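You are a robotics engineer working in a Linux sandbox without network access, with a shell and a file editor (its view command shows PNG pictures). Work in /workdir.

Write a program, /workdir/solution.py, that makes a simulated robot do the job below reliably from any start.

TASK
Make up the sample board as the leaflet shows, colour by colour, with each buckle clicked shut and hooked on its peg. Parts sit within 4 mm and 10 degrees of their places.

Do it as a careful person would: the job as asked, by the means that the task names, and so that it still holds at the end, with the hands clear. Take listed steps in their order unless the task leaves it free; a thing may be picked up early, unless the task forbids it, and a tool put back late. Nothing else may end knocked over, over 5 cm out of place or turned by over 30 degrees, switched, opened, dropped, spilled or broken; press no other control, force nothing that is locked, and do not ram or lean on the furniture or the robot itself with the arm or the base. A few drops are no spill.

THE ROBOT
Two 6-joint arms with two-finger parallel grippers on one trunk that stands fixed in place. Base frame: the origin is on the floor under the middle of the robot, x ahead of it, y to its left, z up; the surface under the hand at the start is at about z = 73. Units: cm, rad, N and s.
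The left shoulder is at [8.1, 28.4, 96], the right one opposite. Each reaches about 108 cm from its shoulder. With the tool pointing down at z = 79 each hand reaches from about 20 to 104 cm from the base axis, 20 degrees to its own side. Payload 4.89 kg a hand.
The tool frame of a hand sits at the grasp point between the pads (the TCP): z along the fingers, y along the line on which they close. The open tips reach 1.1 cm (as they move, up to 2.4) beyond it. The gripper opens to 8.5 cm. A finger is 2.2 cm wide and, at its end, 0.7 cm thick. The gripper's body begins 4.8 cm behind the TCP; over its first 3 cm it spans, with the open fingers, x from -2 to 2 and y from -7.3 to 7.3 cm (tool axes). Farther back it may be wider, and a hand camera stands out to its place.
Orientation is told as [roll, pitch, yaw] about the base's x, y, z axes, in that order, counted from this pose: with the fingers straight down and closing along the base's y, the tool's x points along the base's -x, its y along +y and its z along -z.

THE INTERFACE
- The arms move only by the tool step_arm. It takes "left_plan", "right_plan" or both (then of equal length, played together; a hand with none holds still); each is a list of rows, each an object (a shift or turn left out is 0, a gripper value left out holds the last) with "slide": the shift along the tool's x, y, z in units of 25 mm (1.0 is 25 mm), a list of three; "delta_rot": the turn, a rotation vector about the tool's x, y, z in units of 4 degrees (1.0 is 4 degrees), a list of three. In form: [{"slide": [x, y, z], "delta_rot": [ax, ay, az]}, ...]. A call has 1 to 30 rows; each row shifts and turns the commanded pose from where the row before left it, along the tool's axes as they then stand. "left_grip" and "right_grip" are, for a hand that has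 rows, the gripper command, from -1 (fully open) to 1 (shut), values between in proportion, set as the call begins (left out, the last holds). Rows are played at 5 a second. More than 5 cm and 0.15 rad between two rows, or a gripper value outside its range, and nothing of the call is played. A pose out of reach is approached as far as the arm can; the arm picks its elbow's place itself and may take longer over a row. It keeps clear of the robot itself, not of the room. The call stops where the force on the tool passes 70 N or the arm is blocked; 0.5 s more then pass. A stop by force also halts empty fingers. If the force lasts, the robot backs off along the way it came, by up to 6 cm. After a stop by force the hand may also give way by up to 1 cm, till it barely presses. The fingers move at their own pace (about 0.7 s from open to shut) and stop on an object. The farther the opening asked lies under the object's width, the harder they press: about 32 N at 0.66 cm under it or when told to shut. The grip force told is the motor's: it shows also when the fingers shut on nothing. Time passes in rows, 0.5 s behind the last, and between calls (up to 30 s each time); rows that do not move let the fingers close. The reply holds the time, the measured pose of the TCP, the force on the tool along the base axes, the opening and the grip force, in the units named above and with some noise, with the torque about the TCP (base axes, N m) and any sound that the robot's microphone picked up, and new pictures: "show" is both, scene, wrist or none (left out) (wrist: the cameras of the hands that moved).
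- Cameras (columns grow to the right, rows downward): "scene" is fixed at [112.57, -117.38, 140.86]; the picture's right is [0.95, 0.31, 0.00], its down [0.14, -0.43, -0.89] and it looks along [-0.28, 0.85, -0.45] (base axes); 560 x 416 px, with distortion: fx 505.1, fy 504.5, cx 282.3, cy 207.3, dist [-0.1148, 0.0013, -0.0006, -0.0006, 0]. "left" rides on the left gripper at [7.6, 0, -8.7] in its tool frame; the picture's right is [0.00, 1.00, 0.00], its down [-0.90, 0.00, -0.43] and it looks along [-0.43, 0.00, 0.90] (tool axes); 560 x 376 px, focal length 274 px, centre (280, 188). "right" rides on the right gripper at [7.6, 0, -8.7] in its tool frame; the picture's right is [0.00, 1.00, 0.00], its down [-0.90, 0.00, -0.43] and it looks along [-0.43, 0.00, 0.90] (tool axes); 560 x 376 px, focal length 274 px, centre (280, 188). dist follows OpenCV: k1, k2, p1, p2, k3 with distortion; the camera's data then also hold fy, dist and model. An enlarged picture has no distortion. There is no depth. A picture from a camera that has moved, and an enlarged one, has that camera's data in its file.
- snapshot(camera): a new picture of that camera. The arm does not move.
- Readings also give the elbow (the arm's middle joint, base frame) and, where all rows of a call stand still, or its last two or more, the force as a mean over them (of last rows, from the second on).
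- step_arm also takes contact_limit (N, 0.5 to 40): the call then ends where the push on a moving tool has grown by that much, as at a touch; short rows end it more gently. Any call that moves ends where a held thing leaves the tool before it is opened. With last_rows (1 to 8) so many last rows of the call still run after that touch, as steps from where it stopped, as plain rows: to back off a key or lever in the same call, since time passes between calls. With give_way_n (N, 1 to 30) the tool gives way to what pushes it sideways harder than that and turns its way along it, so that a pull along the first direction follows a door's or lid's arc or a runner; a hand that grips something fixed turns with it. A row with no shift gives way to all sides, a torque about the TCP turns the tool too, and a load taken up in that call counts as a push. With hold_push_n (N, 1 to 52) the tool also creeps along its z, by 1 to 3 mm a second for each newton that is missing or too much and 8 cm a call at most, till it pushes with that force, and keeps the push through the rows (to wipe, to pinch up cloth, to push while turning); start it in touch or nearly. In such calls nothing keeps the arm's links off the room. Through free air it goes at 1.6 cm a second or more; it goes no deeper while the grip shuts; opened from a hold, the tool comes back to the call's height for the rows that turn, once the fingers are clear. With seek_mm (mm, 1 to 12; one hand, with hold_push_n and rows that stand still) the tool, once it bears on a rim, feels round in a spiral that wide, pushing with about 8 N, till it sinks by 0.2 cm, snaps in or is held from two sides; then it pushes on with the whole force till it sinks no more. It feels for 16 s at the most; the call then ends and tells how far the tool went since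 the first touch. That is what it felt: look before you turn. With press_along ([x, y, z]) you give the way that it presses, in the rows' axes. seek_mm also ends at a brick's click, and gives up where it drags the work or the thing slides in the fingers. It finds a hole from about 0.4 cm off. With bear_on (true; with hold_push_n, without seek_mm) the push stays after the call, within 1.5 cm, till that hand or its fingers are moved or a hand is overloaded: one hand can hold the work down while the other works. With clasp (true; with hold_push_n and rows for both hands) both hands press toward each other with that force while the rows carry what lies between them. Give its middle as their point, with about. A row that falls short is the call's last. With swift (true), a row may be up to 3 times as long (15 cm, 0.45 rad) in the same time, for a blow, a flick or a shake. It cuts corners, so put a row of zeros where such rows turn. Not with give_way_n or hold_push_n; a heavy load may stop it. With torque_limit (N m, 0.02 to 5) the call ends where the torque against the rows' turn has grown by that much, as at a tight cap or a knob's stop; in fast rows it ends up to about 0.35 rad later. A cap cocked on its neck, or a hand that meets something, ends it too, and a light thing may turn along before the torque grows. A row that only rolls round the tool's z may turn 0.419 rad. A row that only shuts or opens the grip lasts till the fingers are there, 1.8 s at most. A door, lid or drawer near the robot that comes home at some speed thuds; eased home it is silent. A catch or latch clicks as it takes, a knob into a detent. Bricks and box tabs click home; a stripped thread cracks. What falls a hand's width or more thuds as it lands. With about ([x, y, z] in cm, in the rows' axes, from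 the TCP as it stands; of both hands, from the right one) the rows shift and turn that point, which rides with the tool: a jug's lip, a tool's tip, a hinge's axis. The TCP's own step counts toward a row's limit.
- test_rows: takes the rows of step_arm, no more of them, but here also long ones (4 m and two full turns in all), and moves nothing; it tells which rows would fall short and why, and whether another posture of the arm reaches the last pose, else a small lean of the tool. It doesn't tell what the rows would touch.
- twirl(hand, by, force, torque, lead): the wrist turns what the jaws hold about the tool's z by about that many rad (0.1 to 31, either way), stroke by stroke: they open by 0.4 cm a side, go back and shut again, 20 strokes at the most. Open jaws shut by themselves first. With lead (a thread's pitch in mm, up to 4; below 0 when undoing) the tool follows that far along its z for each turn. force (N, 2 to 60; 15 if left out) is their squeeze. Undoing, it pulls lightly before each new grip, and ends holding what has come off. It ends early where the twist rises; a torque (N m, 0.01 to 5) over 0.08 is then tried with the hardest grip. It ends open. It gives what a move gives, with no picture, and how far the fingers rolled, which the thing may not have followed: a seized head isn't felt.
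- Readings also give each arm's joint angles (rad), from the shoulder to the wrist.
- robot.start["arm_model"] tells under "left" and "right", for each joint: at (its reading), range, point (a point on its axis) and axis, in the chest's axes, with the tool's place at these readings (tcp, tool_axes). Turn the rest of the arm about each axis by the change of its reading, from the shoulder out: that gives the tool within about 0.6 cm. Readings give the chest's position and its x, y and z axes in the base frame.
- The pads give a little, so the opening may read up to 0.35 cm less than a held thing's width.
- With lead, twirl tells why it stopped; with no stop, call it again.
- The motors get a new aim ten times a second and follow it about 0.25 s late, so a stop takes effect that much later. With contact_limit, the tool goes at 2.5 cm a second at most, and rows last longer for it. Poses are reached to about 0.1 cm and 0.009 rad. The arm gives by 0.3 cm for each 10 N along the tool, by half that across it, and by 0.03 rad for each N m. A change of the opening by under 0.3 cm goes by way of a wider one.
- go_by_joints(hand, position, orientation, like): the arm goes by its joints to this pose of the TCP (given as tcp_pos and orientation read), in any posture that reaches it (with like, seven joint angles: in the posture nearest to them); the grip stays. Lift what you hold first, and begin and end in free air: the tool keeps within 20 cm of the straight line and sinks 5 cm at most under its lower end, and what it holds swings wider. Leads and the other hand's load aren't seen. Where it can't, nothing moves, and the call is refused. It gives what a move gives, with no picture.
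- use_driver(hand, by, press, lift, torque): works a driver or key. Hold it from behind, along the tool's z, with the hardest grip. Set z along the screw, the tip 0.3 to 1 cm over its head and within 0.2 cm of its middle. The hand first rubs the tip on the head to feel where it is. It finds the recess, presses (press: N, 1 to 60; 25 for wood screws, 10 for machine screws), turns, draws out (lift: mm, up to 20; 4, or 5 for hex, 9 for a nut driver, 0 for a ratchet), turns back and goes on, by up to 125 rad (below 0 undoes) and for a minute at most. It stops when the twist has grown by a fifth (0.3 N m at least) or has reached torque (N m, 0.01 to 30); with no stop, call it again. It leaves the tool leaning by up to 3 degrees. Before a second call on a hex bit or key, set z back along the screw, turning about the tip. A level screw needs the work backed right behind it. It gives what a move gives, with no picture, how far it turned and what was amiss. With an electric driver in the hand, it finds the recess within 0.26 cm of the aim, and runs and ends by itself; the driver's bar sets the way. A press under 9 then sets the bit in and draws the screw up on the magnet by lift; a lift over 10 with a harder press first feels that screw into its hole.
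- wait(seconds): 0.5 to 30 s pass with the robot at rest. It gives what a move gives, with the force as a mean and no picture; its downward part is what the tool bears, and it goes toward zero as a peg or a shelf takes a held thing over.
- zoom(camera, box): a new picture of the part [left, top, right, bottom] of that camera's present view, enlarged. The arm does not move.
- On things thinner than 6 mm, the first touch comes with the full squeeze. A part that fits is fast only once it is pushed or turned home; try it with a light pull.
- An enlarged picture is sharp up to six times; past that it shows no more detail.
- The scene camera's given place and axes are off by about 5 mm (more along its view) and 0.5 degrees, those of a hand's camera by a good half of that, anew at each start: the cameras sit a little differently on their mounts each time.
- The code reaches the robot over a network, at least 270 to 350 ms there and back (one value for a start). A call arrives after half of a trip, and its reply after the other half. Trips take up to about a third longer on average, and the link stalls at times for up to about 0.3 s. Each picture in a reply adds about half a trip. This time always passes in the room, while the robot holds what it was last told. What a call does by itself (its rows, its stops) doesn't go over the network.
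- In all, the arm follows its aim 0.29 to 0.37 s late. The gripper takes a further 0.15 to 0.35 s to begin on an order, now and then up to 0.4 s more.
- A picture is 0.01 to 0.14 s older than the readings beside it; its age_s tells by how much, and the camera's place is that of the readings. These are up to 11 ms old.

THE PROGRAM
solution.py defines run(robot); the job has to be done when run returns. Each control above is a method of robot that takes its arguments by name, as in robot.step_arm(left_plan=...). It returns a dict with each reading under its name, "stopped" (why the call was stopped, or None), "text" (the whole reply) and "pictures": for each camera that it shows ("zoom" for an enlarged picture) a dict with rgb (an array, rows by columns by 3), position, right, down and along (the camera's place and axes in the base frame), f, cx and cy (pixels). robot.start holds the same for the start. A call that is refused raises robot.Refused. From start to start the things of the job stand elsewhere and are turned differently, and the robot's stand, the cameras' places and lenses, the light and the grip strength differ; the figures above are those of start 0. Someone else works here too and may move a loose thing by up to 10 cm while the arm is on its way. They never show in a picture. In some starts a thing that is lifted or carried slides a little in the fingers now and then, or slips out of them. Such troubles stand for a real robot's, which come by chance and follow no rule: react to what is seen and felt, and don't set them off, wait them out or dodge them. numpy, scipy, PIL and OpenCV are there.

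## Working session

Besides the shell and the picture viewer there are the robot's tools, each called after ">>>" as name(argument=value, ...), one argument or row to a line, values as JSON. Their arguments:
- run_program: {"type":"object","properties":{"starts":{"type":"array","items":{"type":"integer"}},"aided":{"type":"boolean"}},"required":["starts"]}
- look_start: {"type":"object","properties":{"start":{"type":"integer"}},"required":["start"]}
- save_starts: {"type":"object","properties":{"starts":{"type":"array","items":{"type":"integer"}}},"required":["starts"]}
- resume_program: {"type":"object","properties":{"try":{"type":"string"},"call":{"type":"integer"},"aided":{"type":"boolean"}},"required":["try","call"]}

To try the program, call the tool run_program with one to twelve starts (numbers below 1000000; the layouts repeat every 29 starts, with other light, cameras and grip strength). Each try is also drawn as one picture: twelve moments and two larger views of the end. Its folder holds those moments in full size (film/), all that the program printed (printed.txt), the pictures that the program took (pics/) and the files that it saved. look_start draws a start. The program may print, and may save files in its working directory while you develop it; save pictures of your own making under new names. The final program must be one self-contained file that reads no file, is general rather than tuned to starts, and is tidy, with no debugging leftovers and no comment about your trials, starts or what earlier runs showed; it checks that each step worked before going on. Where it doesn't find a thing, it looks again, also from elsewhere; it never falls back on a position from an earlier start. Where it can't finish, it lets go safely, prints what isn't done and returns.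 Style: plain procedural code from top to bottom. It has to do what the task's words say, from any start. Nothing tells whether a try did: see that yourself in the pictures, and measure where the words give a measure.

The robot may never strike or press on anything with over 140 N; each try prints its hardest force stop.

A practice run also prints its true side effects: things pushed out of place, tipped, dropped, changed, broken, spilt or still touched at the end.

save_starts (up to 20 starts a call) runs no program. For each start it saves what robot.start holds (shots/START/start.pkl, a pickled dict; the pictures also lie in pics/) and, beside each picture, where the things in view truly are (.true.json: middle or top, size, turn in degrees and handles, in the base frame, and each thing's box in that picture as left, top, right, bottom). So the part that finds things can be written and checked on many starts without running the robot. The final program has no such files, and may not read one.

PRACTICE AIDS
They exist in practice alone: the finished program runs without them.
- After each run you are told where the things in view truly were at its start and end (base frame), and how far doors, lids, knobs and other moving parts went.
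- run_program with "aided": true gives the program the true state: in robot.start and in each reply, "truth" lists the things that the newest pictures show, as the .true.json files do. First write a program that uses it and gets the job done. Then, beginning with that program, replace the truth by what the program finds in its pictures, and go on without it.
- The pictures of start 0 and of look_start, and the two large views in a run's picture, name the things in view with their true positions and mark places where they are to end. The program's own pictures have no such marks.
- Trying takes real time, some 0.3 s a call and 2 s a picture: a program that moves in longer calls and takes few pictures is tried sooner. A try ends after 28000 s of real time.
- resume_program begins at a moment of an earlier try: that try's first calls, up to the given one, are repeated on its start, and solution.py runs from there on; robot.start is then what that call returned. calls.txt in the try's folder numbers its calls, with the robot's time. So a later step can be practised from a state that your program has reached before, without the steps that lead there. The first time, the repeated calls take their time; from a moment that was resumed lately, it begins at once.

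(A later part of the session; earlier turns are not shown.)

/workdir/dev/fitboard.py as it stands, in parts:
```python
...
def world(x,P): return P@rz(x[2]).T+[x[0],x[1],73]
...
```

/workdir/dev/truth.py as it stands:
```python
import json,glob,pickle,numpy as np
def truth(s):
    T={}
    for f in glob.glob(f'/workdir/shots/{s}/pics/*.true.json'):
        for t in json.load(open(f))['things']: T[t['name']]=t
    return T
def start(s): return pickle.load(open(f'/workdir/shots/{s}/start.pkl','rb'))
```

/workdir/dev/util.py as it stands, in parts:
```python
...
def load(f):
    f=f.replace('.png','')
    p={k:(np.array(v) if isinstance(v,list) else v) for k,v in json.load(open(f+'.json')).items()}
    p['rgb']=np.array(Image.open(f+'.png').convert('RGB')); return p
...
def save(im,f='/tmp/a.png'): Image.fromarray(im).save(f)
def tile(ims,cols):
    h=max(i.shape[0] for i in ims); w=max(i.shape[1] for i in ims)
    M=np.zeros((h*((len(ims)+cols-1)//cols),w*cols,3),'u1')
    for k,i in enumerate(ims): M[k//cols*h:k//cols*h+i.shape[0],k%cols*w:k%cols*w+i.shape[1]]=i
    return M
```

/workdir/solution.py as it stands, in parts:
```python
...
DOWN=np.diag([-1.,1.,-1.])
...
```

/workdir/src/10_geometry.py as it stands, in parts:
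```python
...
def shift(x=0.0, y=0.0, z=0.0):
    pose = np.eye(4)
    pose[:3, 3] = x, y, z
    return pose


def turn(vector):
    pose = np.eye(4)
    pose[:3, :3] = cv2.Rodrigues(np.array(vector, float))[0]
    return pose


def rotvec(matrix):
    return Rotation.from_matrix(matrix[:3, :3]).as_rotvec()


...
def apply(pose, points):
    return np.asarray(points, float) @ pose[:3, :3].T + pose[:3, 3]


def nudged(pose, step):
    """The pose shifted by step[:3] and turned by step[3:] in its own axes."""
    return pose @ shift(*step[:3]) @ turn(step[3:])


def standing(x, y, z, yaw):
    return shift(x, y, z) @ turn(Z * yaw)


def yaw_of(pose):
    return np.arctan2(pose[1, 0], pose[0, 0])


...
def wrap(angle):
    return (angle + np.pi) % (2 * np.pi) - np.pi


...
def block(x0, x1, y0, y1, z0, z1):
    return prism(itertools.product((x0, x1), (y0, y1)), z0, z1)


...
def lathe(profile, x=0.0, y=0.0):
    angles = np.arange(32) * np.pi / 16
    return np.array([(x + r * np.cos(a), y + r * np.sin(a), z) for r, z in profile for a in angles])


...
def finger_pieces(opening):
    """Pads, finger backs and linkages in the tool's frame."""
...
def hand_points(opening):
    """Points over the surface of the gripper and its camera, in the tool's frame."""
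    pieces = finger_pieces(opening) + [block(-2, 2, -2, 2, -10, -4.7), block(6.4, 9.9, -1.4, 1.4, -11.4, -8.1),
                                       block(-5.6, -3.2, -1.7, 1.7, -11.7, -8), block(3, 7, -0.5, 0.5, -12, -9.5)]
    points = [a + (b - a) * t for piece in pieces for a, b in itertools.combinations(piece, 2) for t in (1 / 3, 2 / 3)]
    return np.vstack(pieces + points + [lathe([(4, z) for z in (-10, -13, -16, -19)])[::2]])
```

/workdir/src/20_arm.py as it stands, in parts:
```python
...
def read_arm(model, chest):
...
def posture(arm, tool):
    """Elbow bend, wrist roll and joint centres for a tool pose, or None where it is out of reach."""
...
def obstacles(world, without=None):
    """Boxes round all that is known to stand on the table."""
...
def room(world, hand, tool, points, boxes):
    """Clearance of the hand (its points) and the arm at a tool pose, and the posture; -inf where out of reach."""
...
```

```bash
cd /workdir; cat > src/25_motion.py <<'E'


# ---------------------------------------------------------------- moving

class Trouble(Exception):
    """A step did not work as meant."""


def tool_pose(world, hand):
    reply = world['reply']
    tilt = turn(Rotation.from_euler('xyz', reply[hand + '_orientation']).as_rotvec())
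    return shift(*reply[hand + '_tcp_pos']) @ tilt @ DOWN


def opening_of(world, hand):
    return world['reply'][hand + '_gripper_width']


def step_arm(world, hand, rows, **options):
    world['reply'] = world['robot'].step_arm(**{hand + '_plan': rows}, **options)
    return world['reply']


def row_between(a, b):
    """The row that leads from one pose to the next; turns finer than the arm resolves are left out."""
    step = inv(a) @ b
    return {'slide': (step[:3, 3] / 2.5).tolist(), 'delta_rot': (rotvec(step) / np.radians(4)).tolist()}


def line(start, end, stride):
    """Poses along the straight way, without the first."""
    length, angle = gap(start, end)
    count = int(max(1, np.ceil(length / stride), np.ceil(angle / 0.1)))
    move, spin = end[:3, 3] - start[:3, 3], rotvec(inv(start) @ end)
    return [shift(*move * k / count) @ start @ turn(spin * k / count) for k in range(1, count + 1)]


def follow(world, hand, poses, touch=None):
    """Moves through the poses. With touch (N) it stops at a contact, and returns whether it met one."""
    poses = [tool_pose(world, hand)] + poses
    rows = [row_between(a, b) for a, b in zip(poses, poses[1:])] + [{}, {}]
    for first in range(0, len(rows), 30):
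        reply = step_arm(world, hand, rows[first:first + 30], **({'contact_limit': touch} if touch else {}))
        if reply['stopped']:
            if touch and 'as much as was asked' in reply['stopped']:
                return True
            raise Trouble(reply['stopped'])
    if gap(tool_pose(world, hand), poses[-1])[0] > 1.5 or gap(tool_pose(world, hand), poses[-1])[1] > 0.1:
        raise Trouble('the %s hand fell short of its goal' % hand)
    return False


def slide(world, hand, goal, stride=2.0, touch=None):
    return follow(world, hand, line(tool_pose(world, hand), goal, stride), touch)


def settle(world, hand, goal, tolerance=0.06):
    """Corrects in small steps till the hand is at the goal."""
    for _ in range(6):
        now = tool_pose(world, hand)
        length, angle = gap(now, goal)
        if length < tolerance and angle < 0.009:
            break
        slide(world, hand, goal if angle >= 0.009 else shift(*(goal - now)[:3, 3]) @ now, 0.5)


def set_fingers(world, hand, opening):
    command = float(np.clip(1 - opening / 4.27, -1, 1))
    step_arm(world, hand, [{}], **{hand + '_grip': command})
    step_arm(world, hand, [{}, {}])
    return opening_of(world, hand)


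def lean_and_spin(arm, tool):
    """Splits an orientation into a lean from the vertical and a spin that follows the wrist's range."""
    axis = np.cross(-Z, tool[:3, 2])
    lean = axis * np.arccos(np.clip(-tool[2, 2], -1, 1)) / max(np.linalg.norm(axis), 1e-9)
    spin = yaw_of(turn(-lean) @ tool @ DOWN)
    state = posture(arm, tool)
    dx, dy = (tool[:3, 3] - arm['base'])[:2]
    near = np.arctan2(dy, dx) + (state['roll'] if state else 0)
    return lean, near + wrap(spin - near)


def sweep(arm, start, end):
    """Poses from start to end that never roll the wrist through its stop."""
    (lean0, spin0), (lean1, spin1) = lean_and_spin(arm, start), lean_and_spin(arm, end)
    move = end[:3, 3] - start[:3, 3]
    angle = np.linalg.norm(lean1 - lean0) + abs(spin1 - spin0)
    count = int(max(1, np.ceil(np.linalg.norm(move) / 3), np.ceil(angle / 0.13)))
    return [shift(*start[:3, 3] + move * t) @ turn(lean0 + (lean1 - lean0) * t)
            @ turn(Z * (spin0 + (spin1 - spin0) * t)) @ DOWN for t in np.arange(1, count + 1) / count]


def other_arm(world, hand):
    """Boxes round the arm that rests."""
    other = HANDS[hand == 'left']
    tool = tool_pose(world, other)
    state = posture(world['arms'][other], tool)
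    return [box(tool, block(-7, 11, -8, 8, -29, 3))] + [box(shift(*joint), block(-7, 7, -7, 7, -7, 7))
                                                        for joint in (state['joints'] if state else [])]


def route(world, hand, goal, load=None):
    """A low, clear way to the goal: up, across and down. load holds the points of a carried part."""
    arm, start = world['arms'][hand], tool_pose(world, hand)
    points = hand_points(opening_of(world, hand))
    points = points if load is None else np.vstack([points, load])
    boxes = obstacles(world) + other_arm(world, hand)
    ends = [room(world, hand, pose, points, boxes)[0] for pose in (start, goal)]
    need = min([2.0] + [end - 0.1 for end in ends if end > -np.inf])

    def corner(pose, height, inward):
        toward = (arm['base'] - pose[:3, 3]) * [1, 1, 0]
        return shift(*toward / np.linalg.norm(toward) * inward + Z * max(0, height - pose[2, 3])) @ pose

    for height, inward in itertools.product(TABLE + np.array([0, 9, 12, 16, 21, 28, 36]), (0, 3, 8, 16)):
        stops = [start, corner(start, height, inward), corner(goal, height, inward), goal]
        poses = [pose for a, b in zip(stops, stops[1:]) if max(gap(a, b)) > 0.01 for pose in sweep(arm, a, b)]
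        if all(apply(pose, points)[:, 2].min() > TABLE + min(need, 2) and
               room(world, hand, pose, points, boxes)[0] >= need for pose in poses):
            return poses
    raise Trouble('no clear way for the %s hand' % hand)


def park(world, hand):
    base = world['arms'][hand]['base']
    goal = shift(base[0] + 37, base[1], TABLE + 35) @ DOWN
    if gap(tool_pose(world, hand), goal)[0] > 2:
        follow(world, hand, route(world, hand, goal))


def travel(world, hand, goal, load=None):
    """Brings one hand to the goal, with the other out of its way."""
    other = HANDS[hand == 'left']
    if world['held'].get(other) is None:
        park(world, other)
    follow(world, hand, route(world, hand, goal, load))
E
cat > src/30_vision.py <<'E'


# ---------------------------------------------------------------- pictures

CAMERA = shift(7.6, 0, -8.7) @ turn(-Y * 0.4458) @ turn(Z * np.pi / 2)
FOCAL, PICTURE = 274, np.array([560, 376])


def make_view(world, hand, picture):
    """A hand camera's picture with the camera's corrected pose and a mask of the fingers."""
    told = np.eye(4)
    told[:3] = np.column_stack([picture[key] for key in ('right', 'down', 'along', 'position')])
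    view = {'hand': hand, 'told': told, 'pose': nudged(told, world['mounts'][hand]), 'f': picture['f'],
            'centre': np.array([picture['cx'], picture['cy']]) - 0.5, 'tool': told @ inv(CAMERA),
            'rgb': cv2.GaussianBlur(np.asarray(picture['rgb'], np.float32), (0, 0), 0.8)}
    fingers = silhouette(view, finger_pieces(opening_of(world, hand)), view['tool'])
    margin = int(view['f'] * (0.012 if world['mounts'][hand].any() else 0.05)) + 2
    view['hidden'] = cv2.dilate(fingers, np.ones((2 * margin + 1,) * 2, np.uint8))
    return view


def project(view, points):
    local = (np.asarray(points) - view['pose'][:3, 3]) @ view['pose'][:3, :3]
    return local[..., :2] / np.maximum(local[..., 2:], 0.5) * view['f'] + view['centre']


def on_level(view, pixel, height):
    """The point at that height which a pixel shows."""
    ray = view['pose'][:3, :3] @ np.append((np.asarray(pixel) - view['centre']) / view['f'], 1)
    return view['pose'][:3, 3] + ray * (height - view['pose'][2, 3]) / min(ray[2], -1e-3)


def pixels_per_cm(view, point):
    return view['f'] / max((point - view['pose'][:3, 3]) @ view['pose'][:3, 2], 1)


def take_view(world, hand, points=None):
    """A new picture, enlarged round the given points where there are any."""
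    if points is None:
        return make_view(world, hand, world['robot'].snapshot(camera=hand)['pictures'][hand])
    pose = nudged(tool_pose(world, hand) @ CAMERA, world['mounts'][hand])
    pixels = np.clip(project({'pose': pose, 'f': FOCAL, 'centre': PICTURE / 2}, points), 0, PICTURE)
    size = PICTURE * np.clip((np.ptp(pixels, axis=0) / PICTURE).max() * 1.05, 1 / 6, 1)
    corner = np.clip((pixels.min(0) + pixels.max(0) - size) / 2, 0, PICTURE - size)
    reply = world['robot'].zoom(camera=hand, box=np.concatenate([corner, corner + size]).round().tolist())
    return make_view(world, hand, reply['pictures']['zoom'])


def around(point, radius):
    return point + radius * np.vstack([np.eye(3), -np.eye(3)])


def sample(image, pixels, outside=0):
    return ndimage.map_coordinates(image, [pixels[..., 1], pixels[..., 0]], order=1, cval=outside, output=float)


def channel(view, colour):
    """An image that is high where the picture shows this colour."""
    if colour not in view:
        red, green, blue = np.moveaxis(view['rgb'], 2, 0)
        if colour == 'black':
            view[colour] = -0.5 * np.log(view['rgb'].max(2) + 12)
        elif colour == 'white':
            view[colour] = view['rgb'].min(2) / 255
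        else:
            high, low = {'red': (red, np.maximum(green, blue)), 'yellow': (np.minimum(red, green), blue),
                         'green': (green, red), 'blue': (blue, red)}[colour]
            view[colour] = (high - low) / (high + low + 16)
    return view[colour]


def silhouette(view, pieces, pose):
    mask = np.zeros(view['rgb'].shape[:2], np.uint8)
    for piece in pieces:
        pixels = np.clip(project(view, apply(pose, piece)), -2e4, 2e4)
        cv2.fillConvexPoly(mask, cv2.convexHull(np.round(pixels * 16).astype(np.int32)), 1, shift=4)
    return mask


def outline(view, pieces, pose, spacing=0.15):
    """Points (in the shape's frame) on the outline that the view shows, with outward normals in the picture."""
    points, normals = [], []
    for piece in pieces:
        pixels = project(view, apply(pose, piece))
        hull = cv2.convexHull(pixels.astype(np.float32), returnPoints=False)[:, 0]
        for a, b in zip(hull, np.roll(hull, -1)):
            run = pixels[b] - pixels[a]
            length = np.linalg.norm(run)
            count = int(np.ceil(length / pixels_per_cm(view, pose[:3, 3]) / spacing - 0.3))
            for t in (np.arange(count) + 0.5) / max(count, 1):
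                points.append(piece[a] + (piece[b] - piece[a]) * t)
                normals.append((run[1] / length, -run[0] / length))
    points, normals = np.reshape(points, (-1, 3)), np.reshape(normals, (-1, 2))
    mask, pixels = silhouette(view, pieces, pose), project(view, apply(pose, points))
    free = sample(mask, pixels + normals * 2.2) + sample(mask, pixels + normals * 3.5) < 0.2
    return points[free], normals[free]


def find_edges(image, pixels, normals, reach):
    """Along each normal, where within reach the image falls most steeply, and by how much."""
    steps = np.arange(-reach - 2, reach + 3)
    spots = pixels[:, None] + normals[:, None] * steps[:, None]
    side = normals[:, None, ::-1] * [1, -1]
    profile = sum(sample(image, spots + side * k, np.nan) for k in (-1, 0, 1)) / 3
    fall = np.nan_to_num(profile[:, :-2] - profile[:, 2:])
    best = np.argmax((fall * np.exp(-0.5 * (steps[1:-1] / reach) ** 2))[:, 1:-1], axis=1) + 1
    before, peak, after = (fall[np.arange(len(best)), best + k] for k in (-1, 0, 1))
    fine = np.clip((before - after) / np.minimum(before - 2 * peak + after, -1e-9) / 2, -1, 1)
    return steps[1:-1][best] + fine, np.where((peak >= before) & (peak >= after), peak, 0)


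def match(view, image, points, normals, pose, reach, hidden):
    """Pairs model points with edges in the image, up to reach (cm) away."""
    pixels, scale = project(view, apply(pose, points)), pixels_per_cm(view, apply(pose, points.mean(0)))
    seen = sample(hidden, pixels, 1) < 0.1
    offsets, strength = find_edges(image, pixels[seen], normals[seen], int(max(2, reach * scale)))
    noise = 0.015 + 0.5 / scale
    return {'view': view, 'points': points[seen], 'normals': normals[seen], 'scale': scale, 'noise': noise,
            'edges': pixels[seen] + normals[seen] * offsets[:, None], 'found': strength > 0.025,
            'spread': max(noise, reach / 3), 'share': seen.mean()}


def misfit(pairs, pose):
    """How far (cm) each model point lies from its edge."""
    pixels = project(pairs['view'], apply(pose, pairs['points']))
    return ((pixels - pairs['edges']) * pairs['normals']).sum(1) / pairs['scale']


def robust_step(matches, residuals, prior, slack):
    """One Gauss-Newton step. residuals(step) lists the misfits; prior is how far the unknowns have strayed."""
    errors = np.concatenate(residuals(np.zeros(len(slack))))
    slopes = np.column_stack([(np.concatenate(residuals(unit * 1e-4)) - errors) / 1e-4 for unit in np.eye(len(slack))])
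    found = np.concatenate([pairs['found'] for pairs in matches])
    spread = np.concatenate([np.full(len(pairs['found']), pairs['spread']) for pairs in matches])
    step = np.zeros(len(slack))
    for _ in range(4):
        weights = found / (spread ** 2 + (errors + slopes @ step) ** 2) / 6
        step = -np.linalg.solve(slopes.T @ (slopes * weights[:, None]) + np.diag(slack ** -2.0),
                                slopes.T @ (errors * weights) + prior / slack ** 2)
    return step


def fit(matcher, guess, slack, reaches):
    """Moves a pose till its model lies on the edges. Returns it with the share of edges that agree."""
    strayed, slack = np.zeros(6), np.array(slack, float)
    for reach in reaches:
        matches = matcher(nudged(guess, strayed), reach)
        if sum(len(pairs['found']) for pairs in matches) < 12:
            return guess, 0.0
        strayed += robust_step(matches, lambda step: [misfit(pairs, nudged(guess, strayed + step))
                                                      for pairs in matches], strayed, slack)
    pose = nudged(guess, strayed)
    agree = [pairs['found'] & (abs(misfit(pairs, pose)) < 0.035 + 2 * pairs['noise']) for pairs in matches]
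    return pose, np.concatenate(agree).mean()
E
cat > src/33_board.py <<'E'


# ---------------------------------------------------------------- finding the board

FLAT = (3, 3, 1e-3, 1e-3, 1e-3, 0.5)
COARSE, FINE = (0.9, 0.6, 0.4, 0.25, 0.15, 0.1), (0.3, 0.2, 0.12, 0.1)


def patch(colour):
    x = COLUMN[colour]
    return block(x - 2.3, x + 2.3, PATCH_Y - 0.72, PATCH_Y + 0.72, 0, 0)


def cover(world, view, without=()):
    """A mask of what hides the board: the fingers and the parts."""
    mask = np.zeros_like(view['hidden'])
    for part, pose in world['parts'].items():
        if part not in without:
            mask |= silhouette(view, SHAPES[part[1]], pose)
    margin = int(view['f'] * 0.008) + 2
    return view['hidden'] | cv2.dilate(mask, np.ones((2 * margin + 1,) * 2, np.uint8))


def board_matches(view, pose, reach, hidden):
    """Edge pairs for the colour patches and, once close, the rims of the cups."""
    white = channel(view, 'white')
    groups = [(-white, [patch(colour) for colour in COLOURS])]
    if reach < 0.22:
        groups.append((white, [lathe([(1.334, 0.86)], x, CUP_Y) for x in COLUMN.values()]))
    matches = []
    for image, pieces in groups:
        points, normals = outline(view, pieces, pose, 0.25)
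        if len(points):
            matches.append(match(view, image, points, normals, pose, reach, hidden))
    return matches


def fit_board(world, views, guess, reaches=COARSE, slack=FLAT):
    masks = [cover(world, view) for view in views]
    return fit(lambda pose, reach: [pairs for view, mask in zip(views, masks)
                                    for pairs in board_matches(view, pose, reach, mask)], guess, slack, reaches)


def blobs(view, colour, height):
    """Places (at that height) and areas (cm2) of the spots of one colour."""
    image = channel(view, colour)
    if colour == 'black':
        size = int(view['f'] / 18) * 2 + 1
        ground = cv2.resize(ndimage.percentile_filter(image[::4, ::4], 25, size=max(5, size // 2)), image.shape[::-1])
        masks = [(image - ground > level) for level in (0.16, 0.3)]
    else:
        masks = [image - np.median(image) > level for level in (0.13, 0.26)]
    found = []
    for mask in masks:
        _, _, stats, centres = cv2.connectedComponentsWithStats((mask & (view['hidden'] == 0)).astype(np.uint8))
        for stat, centre in zip(stats[1:], centres[1:]):
            point = on_level(view, centre, height)
            area = stat[cv2.CC_STAT_AREA] / pixels_per_cm(view, point) ** 2
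            if stat[cv2.CC_STAT_AREA] > 8 and 1.2 < area < 110 and np.linalg.norm(point - view['pose'][:3, 3]) < 130:
                if all(np.linalg.norm(point - other) > 0.8 for other, _ in found):
                    found.append((point, area))
    return found


def spot_board(world, view):
    """The board's pose from its row of colour patches, or None."""
    height = TABLE + BOARD_HEIGHT
    spots = {colour: [point for point, area in blobs(view, colour, height) if area < 11] for colour in COLOURS[:3]}
    best, best_score = None, 0.6
    for first, second in itertools.combinations(COLOURS[:3], 2):
        for a, b in itertools.product(spots[first], spots[second]):
            if abs(np.linalg.norm(b - a) - (COLUMN[second] - COLUMN[first])) > 1:
                continue
            guess = standing(*a, np.arctan2(*(b - a)[1::-1])) @ shift(-COLUMN[first], -PATCH_Y)
            inside, beside = (project(view, apply(guess, [(x + dx, PATCH_Y, 0) for x in COLUMN.values()]))
                              for dx in (0, 3.2))
            white = channel(view, 'white')
            if np.sum(sample(white, beside) > 1.5 * sample(white, inside, 1)) >= 3:
                pose, score = fit_board(world, [view], guess, COARSE[:4])
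                if score > best_score:
                    best, best_score = pose, score
    return best


def calibrate(world, views):
    """Fits the board's pose and the cameras' mounts to views of the board from several sides."""
    slack = np.array(FLAT + (0.3, 0.3, 0.3, 0.006, 0.006, 0.006) * 2, float)
    guess, masks = world['board'], [view['hidden'] for view in views]
    values = np.concatenate([np.zeros(6)] + [world['mounts'][hand] for hand in HANDS])

    def adopt(values):
        world['mounts'] = {'left': values[6:12], 'right': values[12:]}
        for view in views:
            view['pose'] = nudged(view['told'], world['mounts'][view['hand']])
        world['board'] = nudged(guess, values[:6])
        return world['board']

    def residuals(step):
        pose = adopt(values + step)
        return [misfit(pairs, pose) for pairs in matches]

    for reach in (1.2, 0.9, 0.6, 0.4, 0.25, 0.15, 0.1, 0.1):
        matches = [pairs for view, mask in zip(views, masks) for pairs in board_matches(view, adopt(values), reach, mask)]
        values = values + robust_step(matches, residuals, values, slack)
    errors = np.concatenate(residuals(0))
    return np.median(abs(errors))


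def viewpoint(world, hand, target, range_, azimuth, tilt, roll=0.0):
    """A tool pose whose camera sees the target from that far, looking toward the azimuth,
    tilted from the vertical; None where the hand can't be there."""
    tool = turn(Z * azimuth) @ turn(-Y * tilt) @ turn(Z * roll) @ turn(Y * 0.21) @ DOWN
    sight = turn(Z * azimuth) @ turn(-Y * tilt)
    tool = shift(*target + apply(sight, Z * range_) - apply(tool, CAMERA[:3, 3])) @ tool
    points = hand_points(8.5)
    clear, state = room(world, hand, tool, points, obstacles(world))
    low = apply(tool, points)[:, 2].min() - TABLE
    return tool if clear > 2.5 and low > 8.5 and state['bend'] > 0.35 else None
E
cat > dev/build.py <<'E'
import sys,glob
extra=sys.argv[1:]
files=sorted(glob.glob('/workdir/src/*.py'))
if extra and extra[0]=='--nomain': files=[f for f in files if 'main' not in f]; extra=extra[1:]
open('/workdir/solution.py','w').write(''.join(open(f).read() for f in files)+''.join('\n\n'+open(f).read() for f in extra))
E
cat > dev/collect.py <<'E'
import pickle
def run(robot):
    r=robot.start
    w={'robot':robot,'reply':r,'parts':{},'held':{},'mounts':{h:np.zeros(6) for h in HANDS},
       'arms':{h:read_arm(r['arm_model'][h],np.array(r['chest position'])) for h in HANDS}}
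    T={t['name']:t for t in r['truth']}
    out=[]
    def shot(tag,h,pts=None):
        v=take_view(w,h,pts); v=dict(v); v['rgb']=np.round(v['rgb']).astype('u1'); v['opening']=opening_of(w,h); out.append((tag,v)); return v
    b=T['sample board']; y=b['yaw']
    ref=np.degrees(np.arctan2(*(np.array(T['yellow buckle clip']['centre'])-T['red buckle clip']['centre'])[1::-1]))
    y=np.radians(min((y+k*90 for k in range(-4,5)),key=lambda a:abs(a-ref)))
    w['board']=B=standing(*b['centre'][:2],TABLE+BOARD_HEIGHT,y)
    w['leaflet']=standing(*b['centre'][:2],73,y)@shift(0,15)
    c=B[:3,3]
    def best(h,target,rng,az,tilt,roll=0):
        for dt,da,dr in sorted(itertools.product((0,.15,.3,.45,.6),np.arange(-3,3.1,.25),(0,5,12,20)),key=lambda k:k[0]*3+abs(k[1])+k[2]/10):
            t=viewpoint(w,h,target,rng+dr,az+da,tilt+dt,roll)
            if t is not None: return t
    order=sorted(HANDS,key=lambda h:-np.linalg.norm(w['arms'][h]['base']-c))
    for h in order:
        az=np.arctan2(*(c-w['arms'][h]['base'])[1::-1])
        for tilt,da,roll in ((.3,0,0),(.3,0,1.4),(.3,0,-1.4),(.8,.5,0)):
            t=best(h,c,28,az+da,tilt,roll)
            if t is None: continue
            travel(w,h,t); shot('cal',h,apply(B,block(-14,14,-9,7,0,0)))
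    for x in (-26,0,26):
        p=apply(B,(x,0,0)); h=min(HANDS,key=lambda h:np.linalg.norm(w['arms'][h]['base']-p))
        t=best(h,p,42,y+np.pi/2,.25)
        travel(w,h,t); shot('survey',h); shot('survey2',h,around(p,17))
    for name in ['black cord toggle','red cord toggle','black buckle socket','black buckle clip','green buckle socket','yellow buckle clip','blue sign']:
        p=np.array(T[name]['centre']); h=min(HANDS,key=lambda h:np.linalg.norm(w['arms'][h]['base']-p))
        az=np.arctan2(*(p-w['arms'][h]['base'])[1::-1])
        for tilt,da in (((.9,-.6),(.9,.6)) if 'toggle' in name else ((.7,-.9),(.7,.9)) if 'sign' in name else ((.3,0),(.8,.8))):
            t=best(h,p,25,az+da,tilt)
            try: travel(w,h,t)
            except Trouble as e: print(name,e); continue
            shot(name,h,around(p,2.6 if 'toggle' in name else 7.5 if 'sign' in name else 4.5))
    pickle.dump({'views':out,'truth':T,'board':B},open('views.pkl','wb'))
E
python3 dev/build.py --nomain dev/collect.py; python3 - <<'E'
exec(open('/workdir/solution.py').read())
print(CAMERA.round(4))
E
```

```text
[[ 0.     -0.9023 -0.4312  7.6   ]
 [ 1.      0.      0.      0.    ]
 [ 0.     -0.4312  0.9023 -8.7   ]
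 [ 0.      0.      0.      1.    ]]
```

>>> run_program(
  starts=[1,3,19,10,12,17],
  aided=true,
)

```text
start 1: the program crashed; ended at 58 s after 19 calls; force stops 0; side effects: none; picture: runs/010_start1/film.png
truly, at the start (base frame, cm): sample board middle [78.3, -13.7, 74.2], turned -34.0 degrees; red buckle socket middle [105.1, -29.1, 73.6], turned -38.0 degrees; red cord toggle middle [98.4, -24.3, 74.7], turned 66.0 degrees; yellow buckle socket middle [71.2, 10.0, 73.6], turned -85.0 degrees; yellow cord toggle middle [73.1, -31.1, 74.7], turned 142.0 degrees; green buckle socket middle [102.2, -19.1, 73.6], turned -43.0 degrees; green cord toggle middle [56.7, -15.1, 74.7], turned 28.0 degrees; black buckle socket middle [45.1, 4.3, 73.6], turned -66.0 degrees; black cord toggle middle [87.1, -1.8, 74.7], turned -143.0 degrees; blue sign middle [65.9, 20.1, 76.5], turned 13.0 degrees; red buckle clip middle [59.5, -1.2, 73.6], turned -46.0 degrees; yellow buckle clip middle [90.2, -32.8, 73.6], turned -35.0 degrees; green buckle clip middle [50.5, -7.8, 73.6], turned -33.0 degrees; black buckle clip middle [76.7, -36.5, 73.6], turned -52.0 degrees; sign rest middle [65.9, 20.1, 73.7], turned 13.0 degrees; green webbing roll middle [77.3, 31.3, 76.7], turned 45.0 degrees
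truly, at the end (base frame, cm): sample board middle [78.3, -13.7, 74.2], turned -34.0 degrees; red buckle socket middle [105.1, -29.1, 73.6], turned -38.0 degrees; red cord toggle middle [98.4, -24.3, 74.7], turned 66.0 degrees; yellow buckle socket middle [71.2, 10.0, 73.6], turned -85.0 degrees; yellow cord toggle middle [73.1, -31.1, 74.7], turned 142.0 degrees; green buckle socket middle [102.2, -19.1, 73.6], turned -43.0 degrees; green cord toggle middle [56.7, -15.1, 74.7], turned 28.0 degrees; black buckle socket middle [45.1, 4.3, 73.6], turned -66.0 degrees; black cord toggle middle [87.1, -1.8, 74.7], turned -143.0 degrees; blue sign middle [65.9, 20.1, 76.5], turned 13.0 degrees; red buckle clip middle [59.5, -1.2, 73.6], turned -46.0 degrees; yellow buckle clip middle [90.2, -32.8, 73.6], turned -35.0 degrees; green buckle clip middle [50.5, -7.8, 73.6], turned -33.0 degrees; black buckle clip middle [76.7, -36.5, 73.6], turned -52.0 degrees
Traceback (most recent call last):
  File "solution.py", line 700, in run
    travel(w,h,t); shot('survey',h); shot('survey2',h,around(p,17))
    ~~~~~~^^^^^^^
  File "solution.py", line 372, in travel
    follow(world, hand, route(world, hand, goal, load))
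                        ~~~~~^^^^^^^^^^^^^^^^^^^^^^^^^
  File "solution.py", line 357, in route
    raise Trouble('no clear way for the %s hand' % hand)
<run_path>.Trouble: no clear way for the left hand

start 3: the program ran to its end; ended at 127 s after 52 calls; force stops 0; side effects: none; picture: runs/010_start3/film.png
truly, at the start (base frame, cm): sample board middle [74.5, 48.5, 74.2], turned 7.0 degrees; red buckle socket middle [106.8, 53.5, 73.6], turned 39.0 degrees; red cord toggle middle [70.7, 31.6, 74.7], turned -106.0 degrees; yellow buckle socket middle [52.3, 56.4, 73.6], turned -4.0 degrees; yellow cord toggle middle [51.9, 41.2, 74.7], turned 81.0 degrees; green buckle socket middle [96.8, 58.3, 73.6], turned 6.0 degrees; green cord toggle middle [39.6, 31.1, 74.7], turned 109.0 degrees; black buckle socket middle [37.1, 50.1, 73.6], turned 12.0 degrees; black cord toggle middle [47.8, 50.3, 74.7], turned -143.0 degrees; blue sign middle [41.9, 60.2, 76.5], turned 59.0 degrees; red buckle clip middle [53.8, 47.6, 73.6], turned -7.0 degrees; yellow buckle clip middle [95.4, 47.1, 73.6], turned 8.0 degrees; green buckle clip middle [50.5, 32.0, 73.6], turned 36.0 degrees; black buckle clip middle [98.0, 32.3, 73.6], turned 11.0 degrees; sign rest middle [41.9, 60.2, 73.7], turned 59.0 degrees; green webbing roll middle [42.5, 81.8, 76.7], turned 90.0 degrees
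truly, at the end (base frame, cm): sample board middle [74.5, 48.5, 74.2], turned 7.0 degrees; red buckle socket middle [106.8, 53.5, 73.6], turned 39.0 degrees; red cord toggle middle [70.7, 31.6, 74.7], turned -106.0 degrees; yellow buckle socket middle [52.3, 56.4, 73.6], turned -4.0 degrees; yellow cord toggle middle [51.9, 41.2, 74.7], turned 81.0 degrees; green buckle socket middle [96.8, 58.3, 73.6], turned 6.0 degrees; green cord toggle middle [39.6, 31.1, 74.7], turned 109.0 degrees; black buckle socket middle [37.1, 50.1, 73.6], turned 12.0 degrees; black cord toggle middle [47.8, 50.3, 74.7], turned -143.0 degrees; blue sign middle [41.9, 60.2, 76.5], turned 59.0 degrees; red buckle clip middle [53.8, 47.6, 73.6], turned -7.0 degrees; yellow buckle clip middle [95.4, 47.1, 73.6], turned 8.0 degrees; green buckle clip middle [50.5, 32.0, 73.6], turned 36.0 degrees; black buckle clip middle [98.0, 32.3, 73.6], turned 11.0 degrees; sign rest middle [41.9, 60.2, 73.7], turned 59.0 degrees; green webbing roll middle [42.5, 81.8, 76.7], turned 90.0 degrees
black cord toggle no clear way for the left hand
black buckle socket no clear way for the left hand

start 19: the program ran to its end; ended at 160 s after 60 calls; force stops 0; side effects: none; picture: runs/010_start19/film.png
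truly, at the start (base frame, cm): sample board middle [87.7, -12.4, 74.2], turned -86.0 degrees; red buckle socket middle [86.6, -44.2, 73.6], turned -82.0 degrees; red cord toggle middle [66.6, -29.8, 74.7], turned 124.0 degrees; yellow buckle socket middle [94.1, 8.0, 73.6], turned -103.0 degrees; yellow cord toggle middle [73.9, -23.7, 74.7], turned 4.0 degrees; green buckle socket middle [95.8, -39.3, 73.6], turned -91.0 degrees; green cord toggle middle [73.2, -8.1, 74.7], turned -34.0 degrees; black buckle socket middle [78.9, 20.9, 73.6], turned -84.0 degrees; black cord toggle middle [65.5, -6.9, 74.7], turned -180.0 degrees; blue sign middle [93.4, 16.0, 76.5], turned -28.0 degrees; red buckle clip middle [69.5, -1.4, 73.6], turned -80.0 degrees; yellow buckle clip middle [82.5, -35.4, 73.6], turned -105.0 degrees; green buckle clip middle [77.7, 10.2, 73.6], turned -62.0 degrees; black buckle clip middle [72.7, -42.5, 73.6], turned -107.0 degrees; sign rest middle [93.4, 16.0, 73.7], turned -28.0 degrees
truly, at the end (base frame, cm): sample board middle [87.7, -12.4, 74.2], turned -86.0 degrees; red buckle socket middle [86.6, -44.2, 73.6], turned -82.0 degrees; red cord toggle middle [66.6, -29.8, 74.7], turned 124.0 degrees; yellow buckle socket middle [94.1, 8.0, 73.6], turned -103.0 degrees; yellow cord toggle middle [73.9, -23.7, 74.7], turned 4.0 degrees; green buckle socket middle [95.8, -39.3, 73.6], turned -91.0 degrees; green cord toggle middle [73.2, -8.1, 74.7], turned -34.0 degrees; black buckle socket middle [78.9, 20.9, 73.6], turned -84.0 degrees; black cord toggle middle [65.5, -6.9, 74.7], turned -180.0 degrees; blue sign middle [93.4, 16.0, 76.5], turned -28.0 degrees; red buckle clip middle [69.5, -1.4, 73.6], turned -80.0 degrees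; yellow buckle clip middle [82.5, -35.4, 73.6], turned -105.0 degrees; green buckle clip middle [77.7, 10.2, 73.6], turned -62.0 degrees; black buckle clip middle [72.7, -42.5, 73.6], turned -107.0 degrees; sign rest middle [93.4, 16.0, 73.7], turned -28.0 degrees; green webbing roll middle [116.8, 17.5, 76.7], turned 0.0 degrees

start 10: the program ran to its end; ended at 153 s after 60 calls; force stops 0; side effects: none; picture: runs/010_start10/film.png
truly, at the start (base frame, cm): sample board middle [87.9, -7.5, 74.2], turned 141.0 degrees; red buckle socket middle [110.6, -30.8, 73.6], turned -42.0 degrees; red cord toggle middle [87.7, -36.9, 74.7], turned -170.0 degrees; yellow buckle socket middle [73.1, 9.8, 73.6], turned -29.0 degrees; yellow cord toggle middle [102.6, -40.0, 74.7], turned 78.0 degrees; green buckle socket middle [108.4, -17.3, 73.6], turned -17.0 degrees; green cord toggle middle [75.6, -22.6, 74.7], turned 65.0 degrees; black buckle socket middle [65.9, 13.9, 73.6], turned -5.0 degrees; black cord toggle middle [90.5, -30.2, 74.7], turned 122.0 degrees; blue sign middle [77.3, 22.1, 76.5], turned -8.0 degrees; red buckle clip middle [69.9, -11.6, 73.6], turned -49.0 degrees; yellow buckle clip middle [103.4, -27.0, 73.6], turned -23.0 degrees; green buckle clip middle [61.7, -1.9, 73.6], turned -31.0 degrees; black buckle clip middle [96.1, -35.8, 73.6], turned -34.0 degrees; sign rest middle [77.3, 22.1, 73.7], turned -8.0 degrees; green webbing roll middle [87.9, 34.9, 76.7], turned 45.0 degrees
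truly, at the end (base frame, cm): sample board middle [87.9, -7.5, 74.2], turned 141.0 degrees; red buckle socket middle [110.6, -30.8, 73.6], turned -42.0 degrees; red cord toggle middle [87.7, -36.9, 74.7], turned -170.0 degrees; yellow buckle socket middle [73.1, 9.8, 73.6], turned -29.0 degrees; yellow cord toggle middle [102.6, -40.0, 74.7], turned 78.0 degrees; green buckle socket middle [108.4, -17.3, 73.6], turned -17.0 degrees; green cord toggle middle [75.6, -22.6, 74.7], turned 65.0 degrees; black buckle socket middle [65.9, 13.9, 73.6], turned -5.0 degrees; black cord toggle middle [90.5, -30.2, 74.7], turned 122.0 degrees; blue sign middle [77.3, 22.1, 76.5], turned -8.0 degrees; red buckle clip middle [69.9, -11.6, 73.6], turned -49.0 degrees; yellow buckle clip middle [103.4, -27.0, 73.6], turned -23.0 degrees; green buckle clip middle [61.7, -1.9, 73.6], turned -31.0 degrees; black buckle clip middle [96.1, -35.8, 73.6], turned -34.0 degrees; sign rest middle [77.3, 22.1, 73.7], turned -8.0 degrees; green webbing roll middle [87.9, 34.9, 76.7], turned 45.0 degrees

start 12: the program ran to its end; ended at 152 s after 60 calls; force stops 0; side effects: none; picture: runs/010_start12/film.png
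truly, at the start (base frame, cm): sample board middle [83.8, -14.9, 74.2], turned -41.0 degrees; red buckle socket middle [111.3, -33.3, 73.6], turned -16.0 degrees; red cord toggle middle [62.2, -10.8, 74.7], turned -129.0 degrees; yellow buckle socket middle [68.0, 6.1, 73.6], turned -44.0 degrees; yellow cord toggle middle [92.8, -50.6, 74.7], turned 41.0 degrees; green buckle socket middle [108.0, -23.4, 73.6], turned -58.0 degrees; green cord toggle middle [69.8, -20.0, 74.7], turned 113.0 degrees; black buckle socket middle [56.4, 7.2, 73.6], turned -36.0 degrees; black cord toggle middle [77.3, -33.4, 74.7], turned -162.0 degrees; blue sign middle [68.0, 19.6, 76.5], turned -1.0 degrees; red buckle clip middle [64.3, -1.3, 73.6], turned -41.0 degrees; yellow buckle clip middle [99.2, -30.4, 73.6], turned -42.0 degrees; green buckle clip middle [55.0, -5.8, 73.6], turned -39.0 degrees; black buckle clip middle [90.1, -40.6, 73.6], turned -44.0 degrees; sign rest middle [68.0, 19.6, 73.7], turned -1.0 degrees; green webbing roll middle [84.4, 31.3, 76.7], turned 45.0 degrees
truly, at the end (base frame, cm): sample board middle [83.8, -14.9, 74.2], turned -41.0 degrees; red buckle socket middle [111.3, -33.3, 73.6], turned -16.0 degrees; red cord toggle middle [62.2, -10.8, 74.7], turned -129.0 degrees; yellow buckle socket middle [68.0, 6.1, 73.6], turned -44.0 degrees; yellow cord toggle middle [92.8, -50.6, 74.7], turned 41.0 degrees; green buckle socket middle [108.0, -23.4, 73.6], turned -58.0 degrees; green cord toggle middle [69.8, -20.0, 74.7], turned 113.0 degrees; black buckle socket middle [56.4, 7.2, 73.6], turned -36.0 degrees; black cord toggle middle [77.3, -33.4, 74.7], turned -162.0 degrees; blue sign middle [68.0, 19.6, 76.5], turned -1.0 degrees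; red buckle clip middle [64.3, -1.3, 73.6], turned -41.0 degrees; yellow buckle clip middle [99.2, -30.4, 73.6], turned -42.0 degrees; green buckle clip middle [55.0, -5.8, 73.6], turned -39.0 degrees; black buckle clip middle [90.1, -40.6, 73.6], turned -44.0 degrees; sign rest middle [68.0, 19.6, 73.7], turned -1.0 degrees; green webbing roll middle [84.4, 31.3, 76.7], turned 45.0 degrees

start 17: the program ran to its end; ended at 157 s after 60 calls; force stops 0; side effects: none; picture: runs/010_start17/film.png
truly, at the start (base frame, cm): sample board middle [87.0, -13.2, 74.2], turned -129.0 degrees; red buckle socket middle [108.6, -27.0, 73.6], turned -62.0 degrees; red cord toggle middle [66.0, -12.5, 74.7], turned 53.0 degrees; yellow buckle socket middle [71.9, 15.0, 73.6], turned -52.0 degrees; yellow cord toggle middle [99.8, -34.2, 74.7], turned -135.0 degrees; green buckle socket middle [104.3, -21.1, 73.6], turned -39.0 degrees; green cord toggle middle [85.0, 7.2, 74.7], turned -77.0 degrees; black buckle socket middle [62.8, 20.3, 73.6], turned -48.0 degrees; black cord toggle middle [56.5, -0.4, 74.7], turned 86.0 degrees; blue sign middle [71.8, 29.1, 76.5], turned 53.0 degrees; red buckle clip middle [65.9, -4.9, 73.6], turned -47.0 degrees; yellow buckle clip middle [97.7, -25.1, 73.6], turned -50.0 degrees; green buckle clip middle [62.4, 4.0, 73.6], turned -38.0 degrees; black buckle clip middle [90.2, -34.4, 73.6], turned -76.0 degrees; green webbing roll middle [84.4, 38.4, 76.7], turned 45.0 degrees; sign rest middle [71.8, 29.1, 73.7], turned 53.0 degrees
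truly, at the end (base frame, cm): sample board middle [87.0, -13.2, 74.2], turned -129.0 degrees; red buckle socket middle [108.6, -27.0, 73.6], turned -62.0 degrees; red cord toggle middle [66.0, -12.5, 74.7], turned 53.0 degrees; yellow buckle socket middle [71.9, 15.0, 73.6], turned -52.0 degrees; yellow cord toggle middle [99.8, -34.2, 74.7], turned -135.0 degrees; green buckle socket middle [104.3, -21.1, 73.6], turned -39.0 degrees; green cord toggle middle [85.0, 7.2, 74.7], turned -77.0 degrees; black buckle socket middle [62.8, 20.3, 73.6], turned -48.0 degrees; black cord toggle middle [56.5, -0.4, 74.7], turned 86.0 degrees; blue sign middle [71.8, 29.1, 76.5], turned 53.0 degrees; red buckle clip middle [65.9, -4.9, 73.6], turned -47.0 degrees; yellow buckle clip middle [97.7, -25.1, 73.6], turned -50.0 degrees; green buckle clip middle [62.4, 4.0, 73.6], turned -38.0 degrees; black buckle clip middle [90.2, -34.4, 73.6], turned -76.0 degrees; sign rest middle [71.8, 29.1, 73.7], turned 53.0 degrees; green webbing roll middle [84.4, 38.4, 76.7], turned 45.0 degrees
```

```bash
cd /workdir; cat > dev/lib.py <<'E'
import sys,glob,pickle,time; sys.path.insert(0,'/workdir/dev')
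from util import save,tile
from truth import *
for f in sorted(glob.glob('/workdir/src/*.py')): exec(compile(open(f).read(),f,'exec'))
np.set_printoptions(precision=3,suppress=True,linewidth=200)
def dataset(path):
    D=pickle.load(open(path+'/views.pkl','rb'))
    for tag,v in D['views']: v['rgb']=v['rgb'].astype('f4')
    return D
def draw(view,items=(),scale=1):
    im=np.clip(view['rgb'],0,255).astype('u1')
    im=cv2.resize(im,None,fx=scale,fy=scale,interpolation=cv2.INTER_CUBIC)
    for pieces,pose in items:
        P,N=outline(view,pieces,pose)
        for u in (project(view,apply(pose,P))+.5)*scale-.5: cv2.circle(im,tuple(np.round(u*16).astype(int).tolist()),10,(0,255,255),-1,cv2.LINE_AA,4)
    return im
E
python3 - <<'E'
exec(open('/workdir/dev/lib.py').read())
ims=[]
for s in (3,19,10,12,17):
    D=dataset(f'/workdir/runs/010_start{s}')
    w={'parts':{},'mounts':{h:np.zeros(6) for h in HANDS}}
    V=[v for t,v in D['views'] if t=='cal']
    t0=time.time(); B=[spot_board(w,v) for t,v in D['views'] if t=='survey']; print(s,[None if b is None else np.round(gap(b,D['board']),2).tolist() for b in B],time.time()-t0)
    w['board']=[b for b in B if b is not None][0]
    t0=time.time(); print(calibrate(w,V),len(V),w['mounts'],(w['board']-D['board'])[:3,3],time.time()-t0,[round(fit_board(w,[v],w['board'],FINE)[1],2) for v in V])
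    for t,v in D['views']: v['pose']=nudged(v['told'],w['mounts'][v['hand']])
    D['w']=w; pickle.dump(D,open(f'/tmp/D{s}.pkl','wb'))
    if s in (10,17): ims+=[draw(v) for t,v in D['views'] if t=='survey']
    if s in (10,17): ims+=[draw(v) for t,v in D['views'] if t=='black cord toggle']+[draw(v) for t,v in D['views'] if t=='black buckle clip'][:1]
save(tile(ims,3))
E
```

```text
3 [[0.23, 0.0], [0.12, 0.0], None] 0.12614154815673828
0.01495907754067148 8 {'left': array([-0.079, -0.361,  0.064, -0.002,  0.002,  0.003]), 'right': array([ 0.105,  0.075, -0.841,  0.002, -0.001, -0.002])} [-0.026 -0.121  0.   ] 0.28358888626098633 [np.float64(0.79), np.float64(0.89), np.float64(0.84), np.float64(0.83), np.float64(0.9), np.float64(0.95), np.float64(0.94), np.float64(0.85)]
19 [[0.17, 0.01], [0.36, 0.01], [0.41, 0.01]] 0.14186859130859375
0.020173497020253194 8 {'left': array([ 0.017,  0.331, -0.525, -0.002, -0.001,  0.003]), 'right': array([-0.097, -0.026, -0.228,  0.002, -0.004, -0.003])} [-0.025  0.012  0.   ] 0.27805280685424805 [np.float64(0.91), np.float64(0.91), np.float64(0.9), np.float64(0.87), np.float64(0.99), np.float64(0.99), np.float64(0.99), np.float64(0.92)]
10 [[0.33, 3.14], [0.62, 3.13], [0.82, 3.14]] 0.15455842018127441
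0.029542407261383755 8 {'left': array([-0.131, -0.019,  0.525, -0.001,  0.   , -0.001]), 'right': array([-0.22 ,  0.219,  0.052, -0.005, -0.003, -0.003])} [0.09  0.064 0.   ] 0.27329230308532715 [np.float64(0.93), np.float64(0.98), np.float64(0.85), np.float64(0.84), np.float64(0.97), np.float64(0.94), np.float64(0.92), np.float64(0.89)]
12 [[0.14, 0.0], [0.49, 0.01], [0.5, 0.01]] 0.16635823249816895
0.026631221324036457 8 {'left': array([-0.1  , -0.257, -0.276, -0.004, -0.002, -0.006]), 'right': array([ 0.267,  0.043, -0.067, -0.006,  0.001,  0.003])} [-0.051 -0.116  0.   ] 0.2971625328063965 [np.float64(0.79), np.float64(0.83), np.float64(0.81), np.float64(0.77), np.float64(0.95), np.float64(0.98), np.float64(0.96), np.float64(0.85)]
17 [[0.67, 1.58], [0.22, 1.58], None] 0.12992644309997559
0.024039069794962543 8 {'left': array([ 0.098, -0.109,  0.508,  0.005, -0.   , -0.   ]), 'right': array([-0.333, -0.036, -0.275, -0.002,  0.002, -0.001])} [ 0.023 -0.021  0.   ] 0.3045516014099121 [np.float64(0.77), np.float64(0.69), np.float64(0.74), np.float64(0.69), np.float64(0.96), np.float64(0.93), np.float64(0.9), np.float64(0.82)]
```

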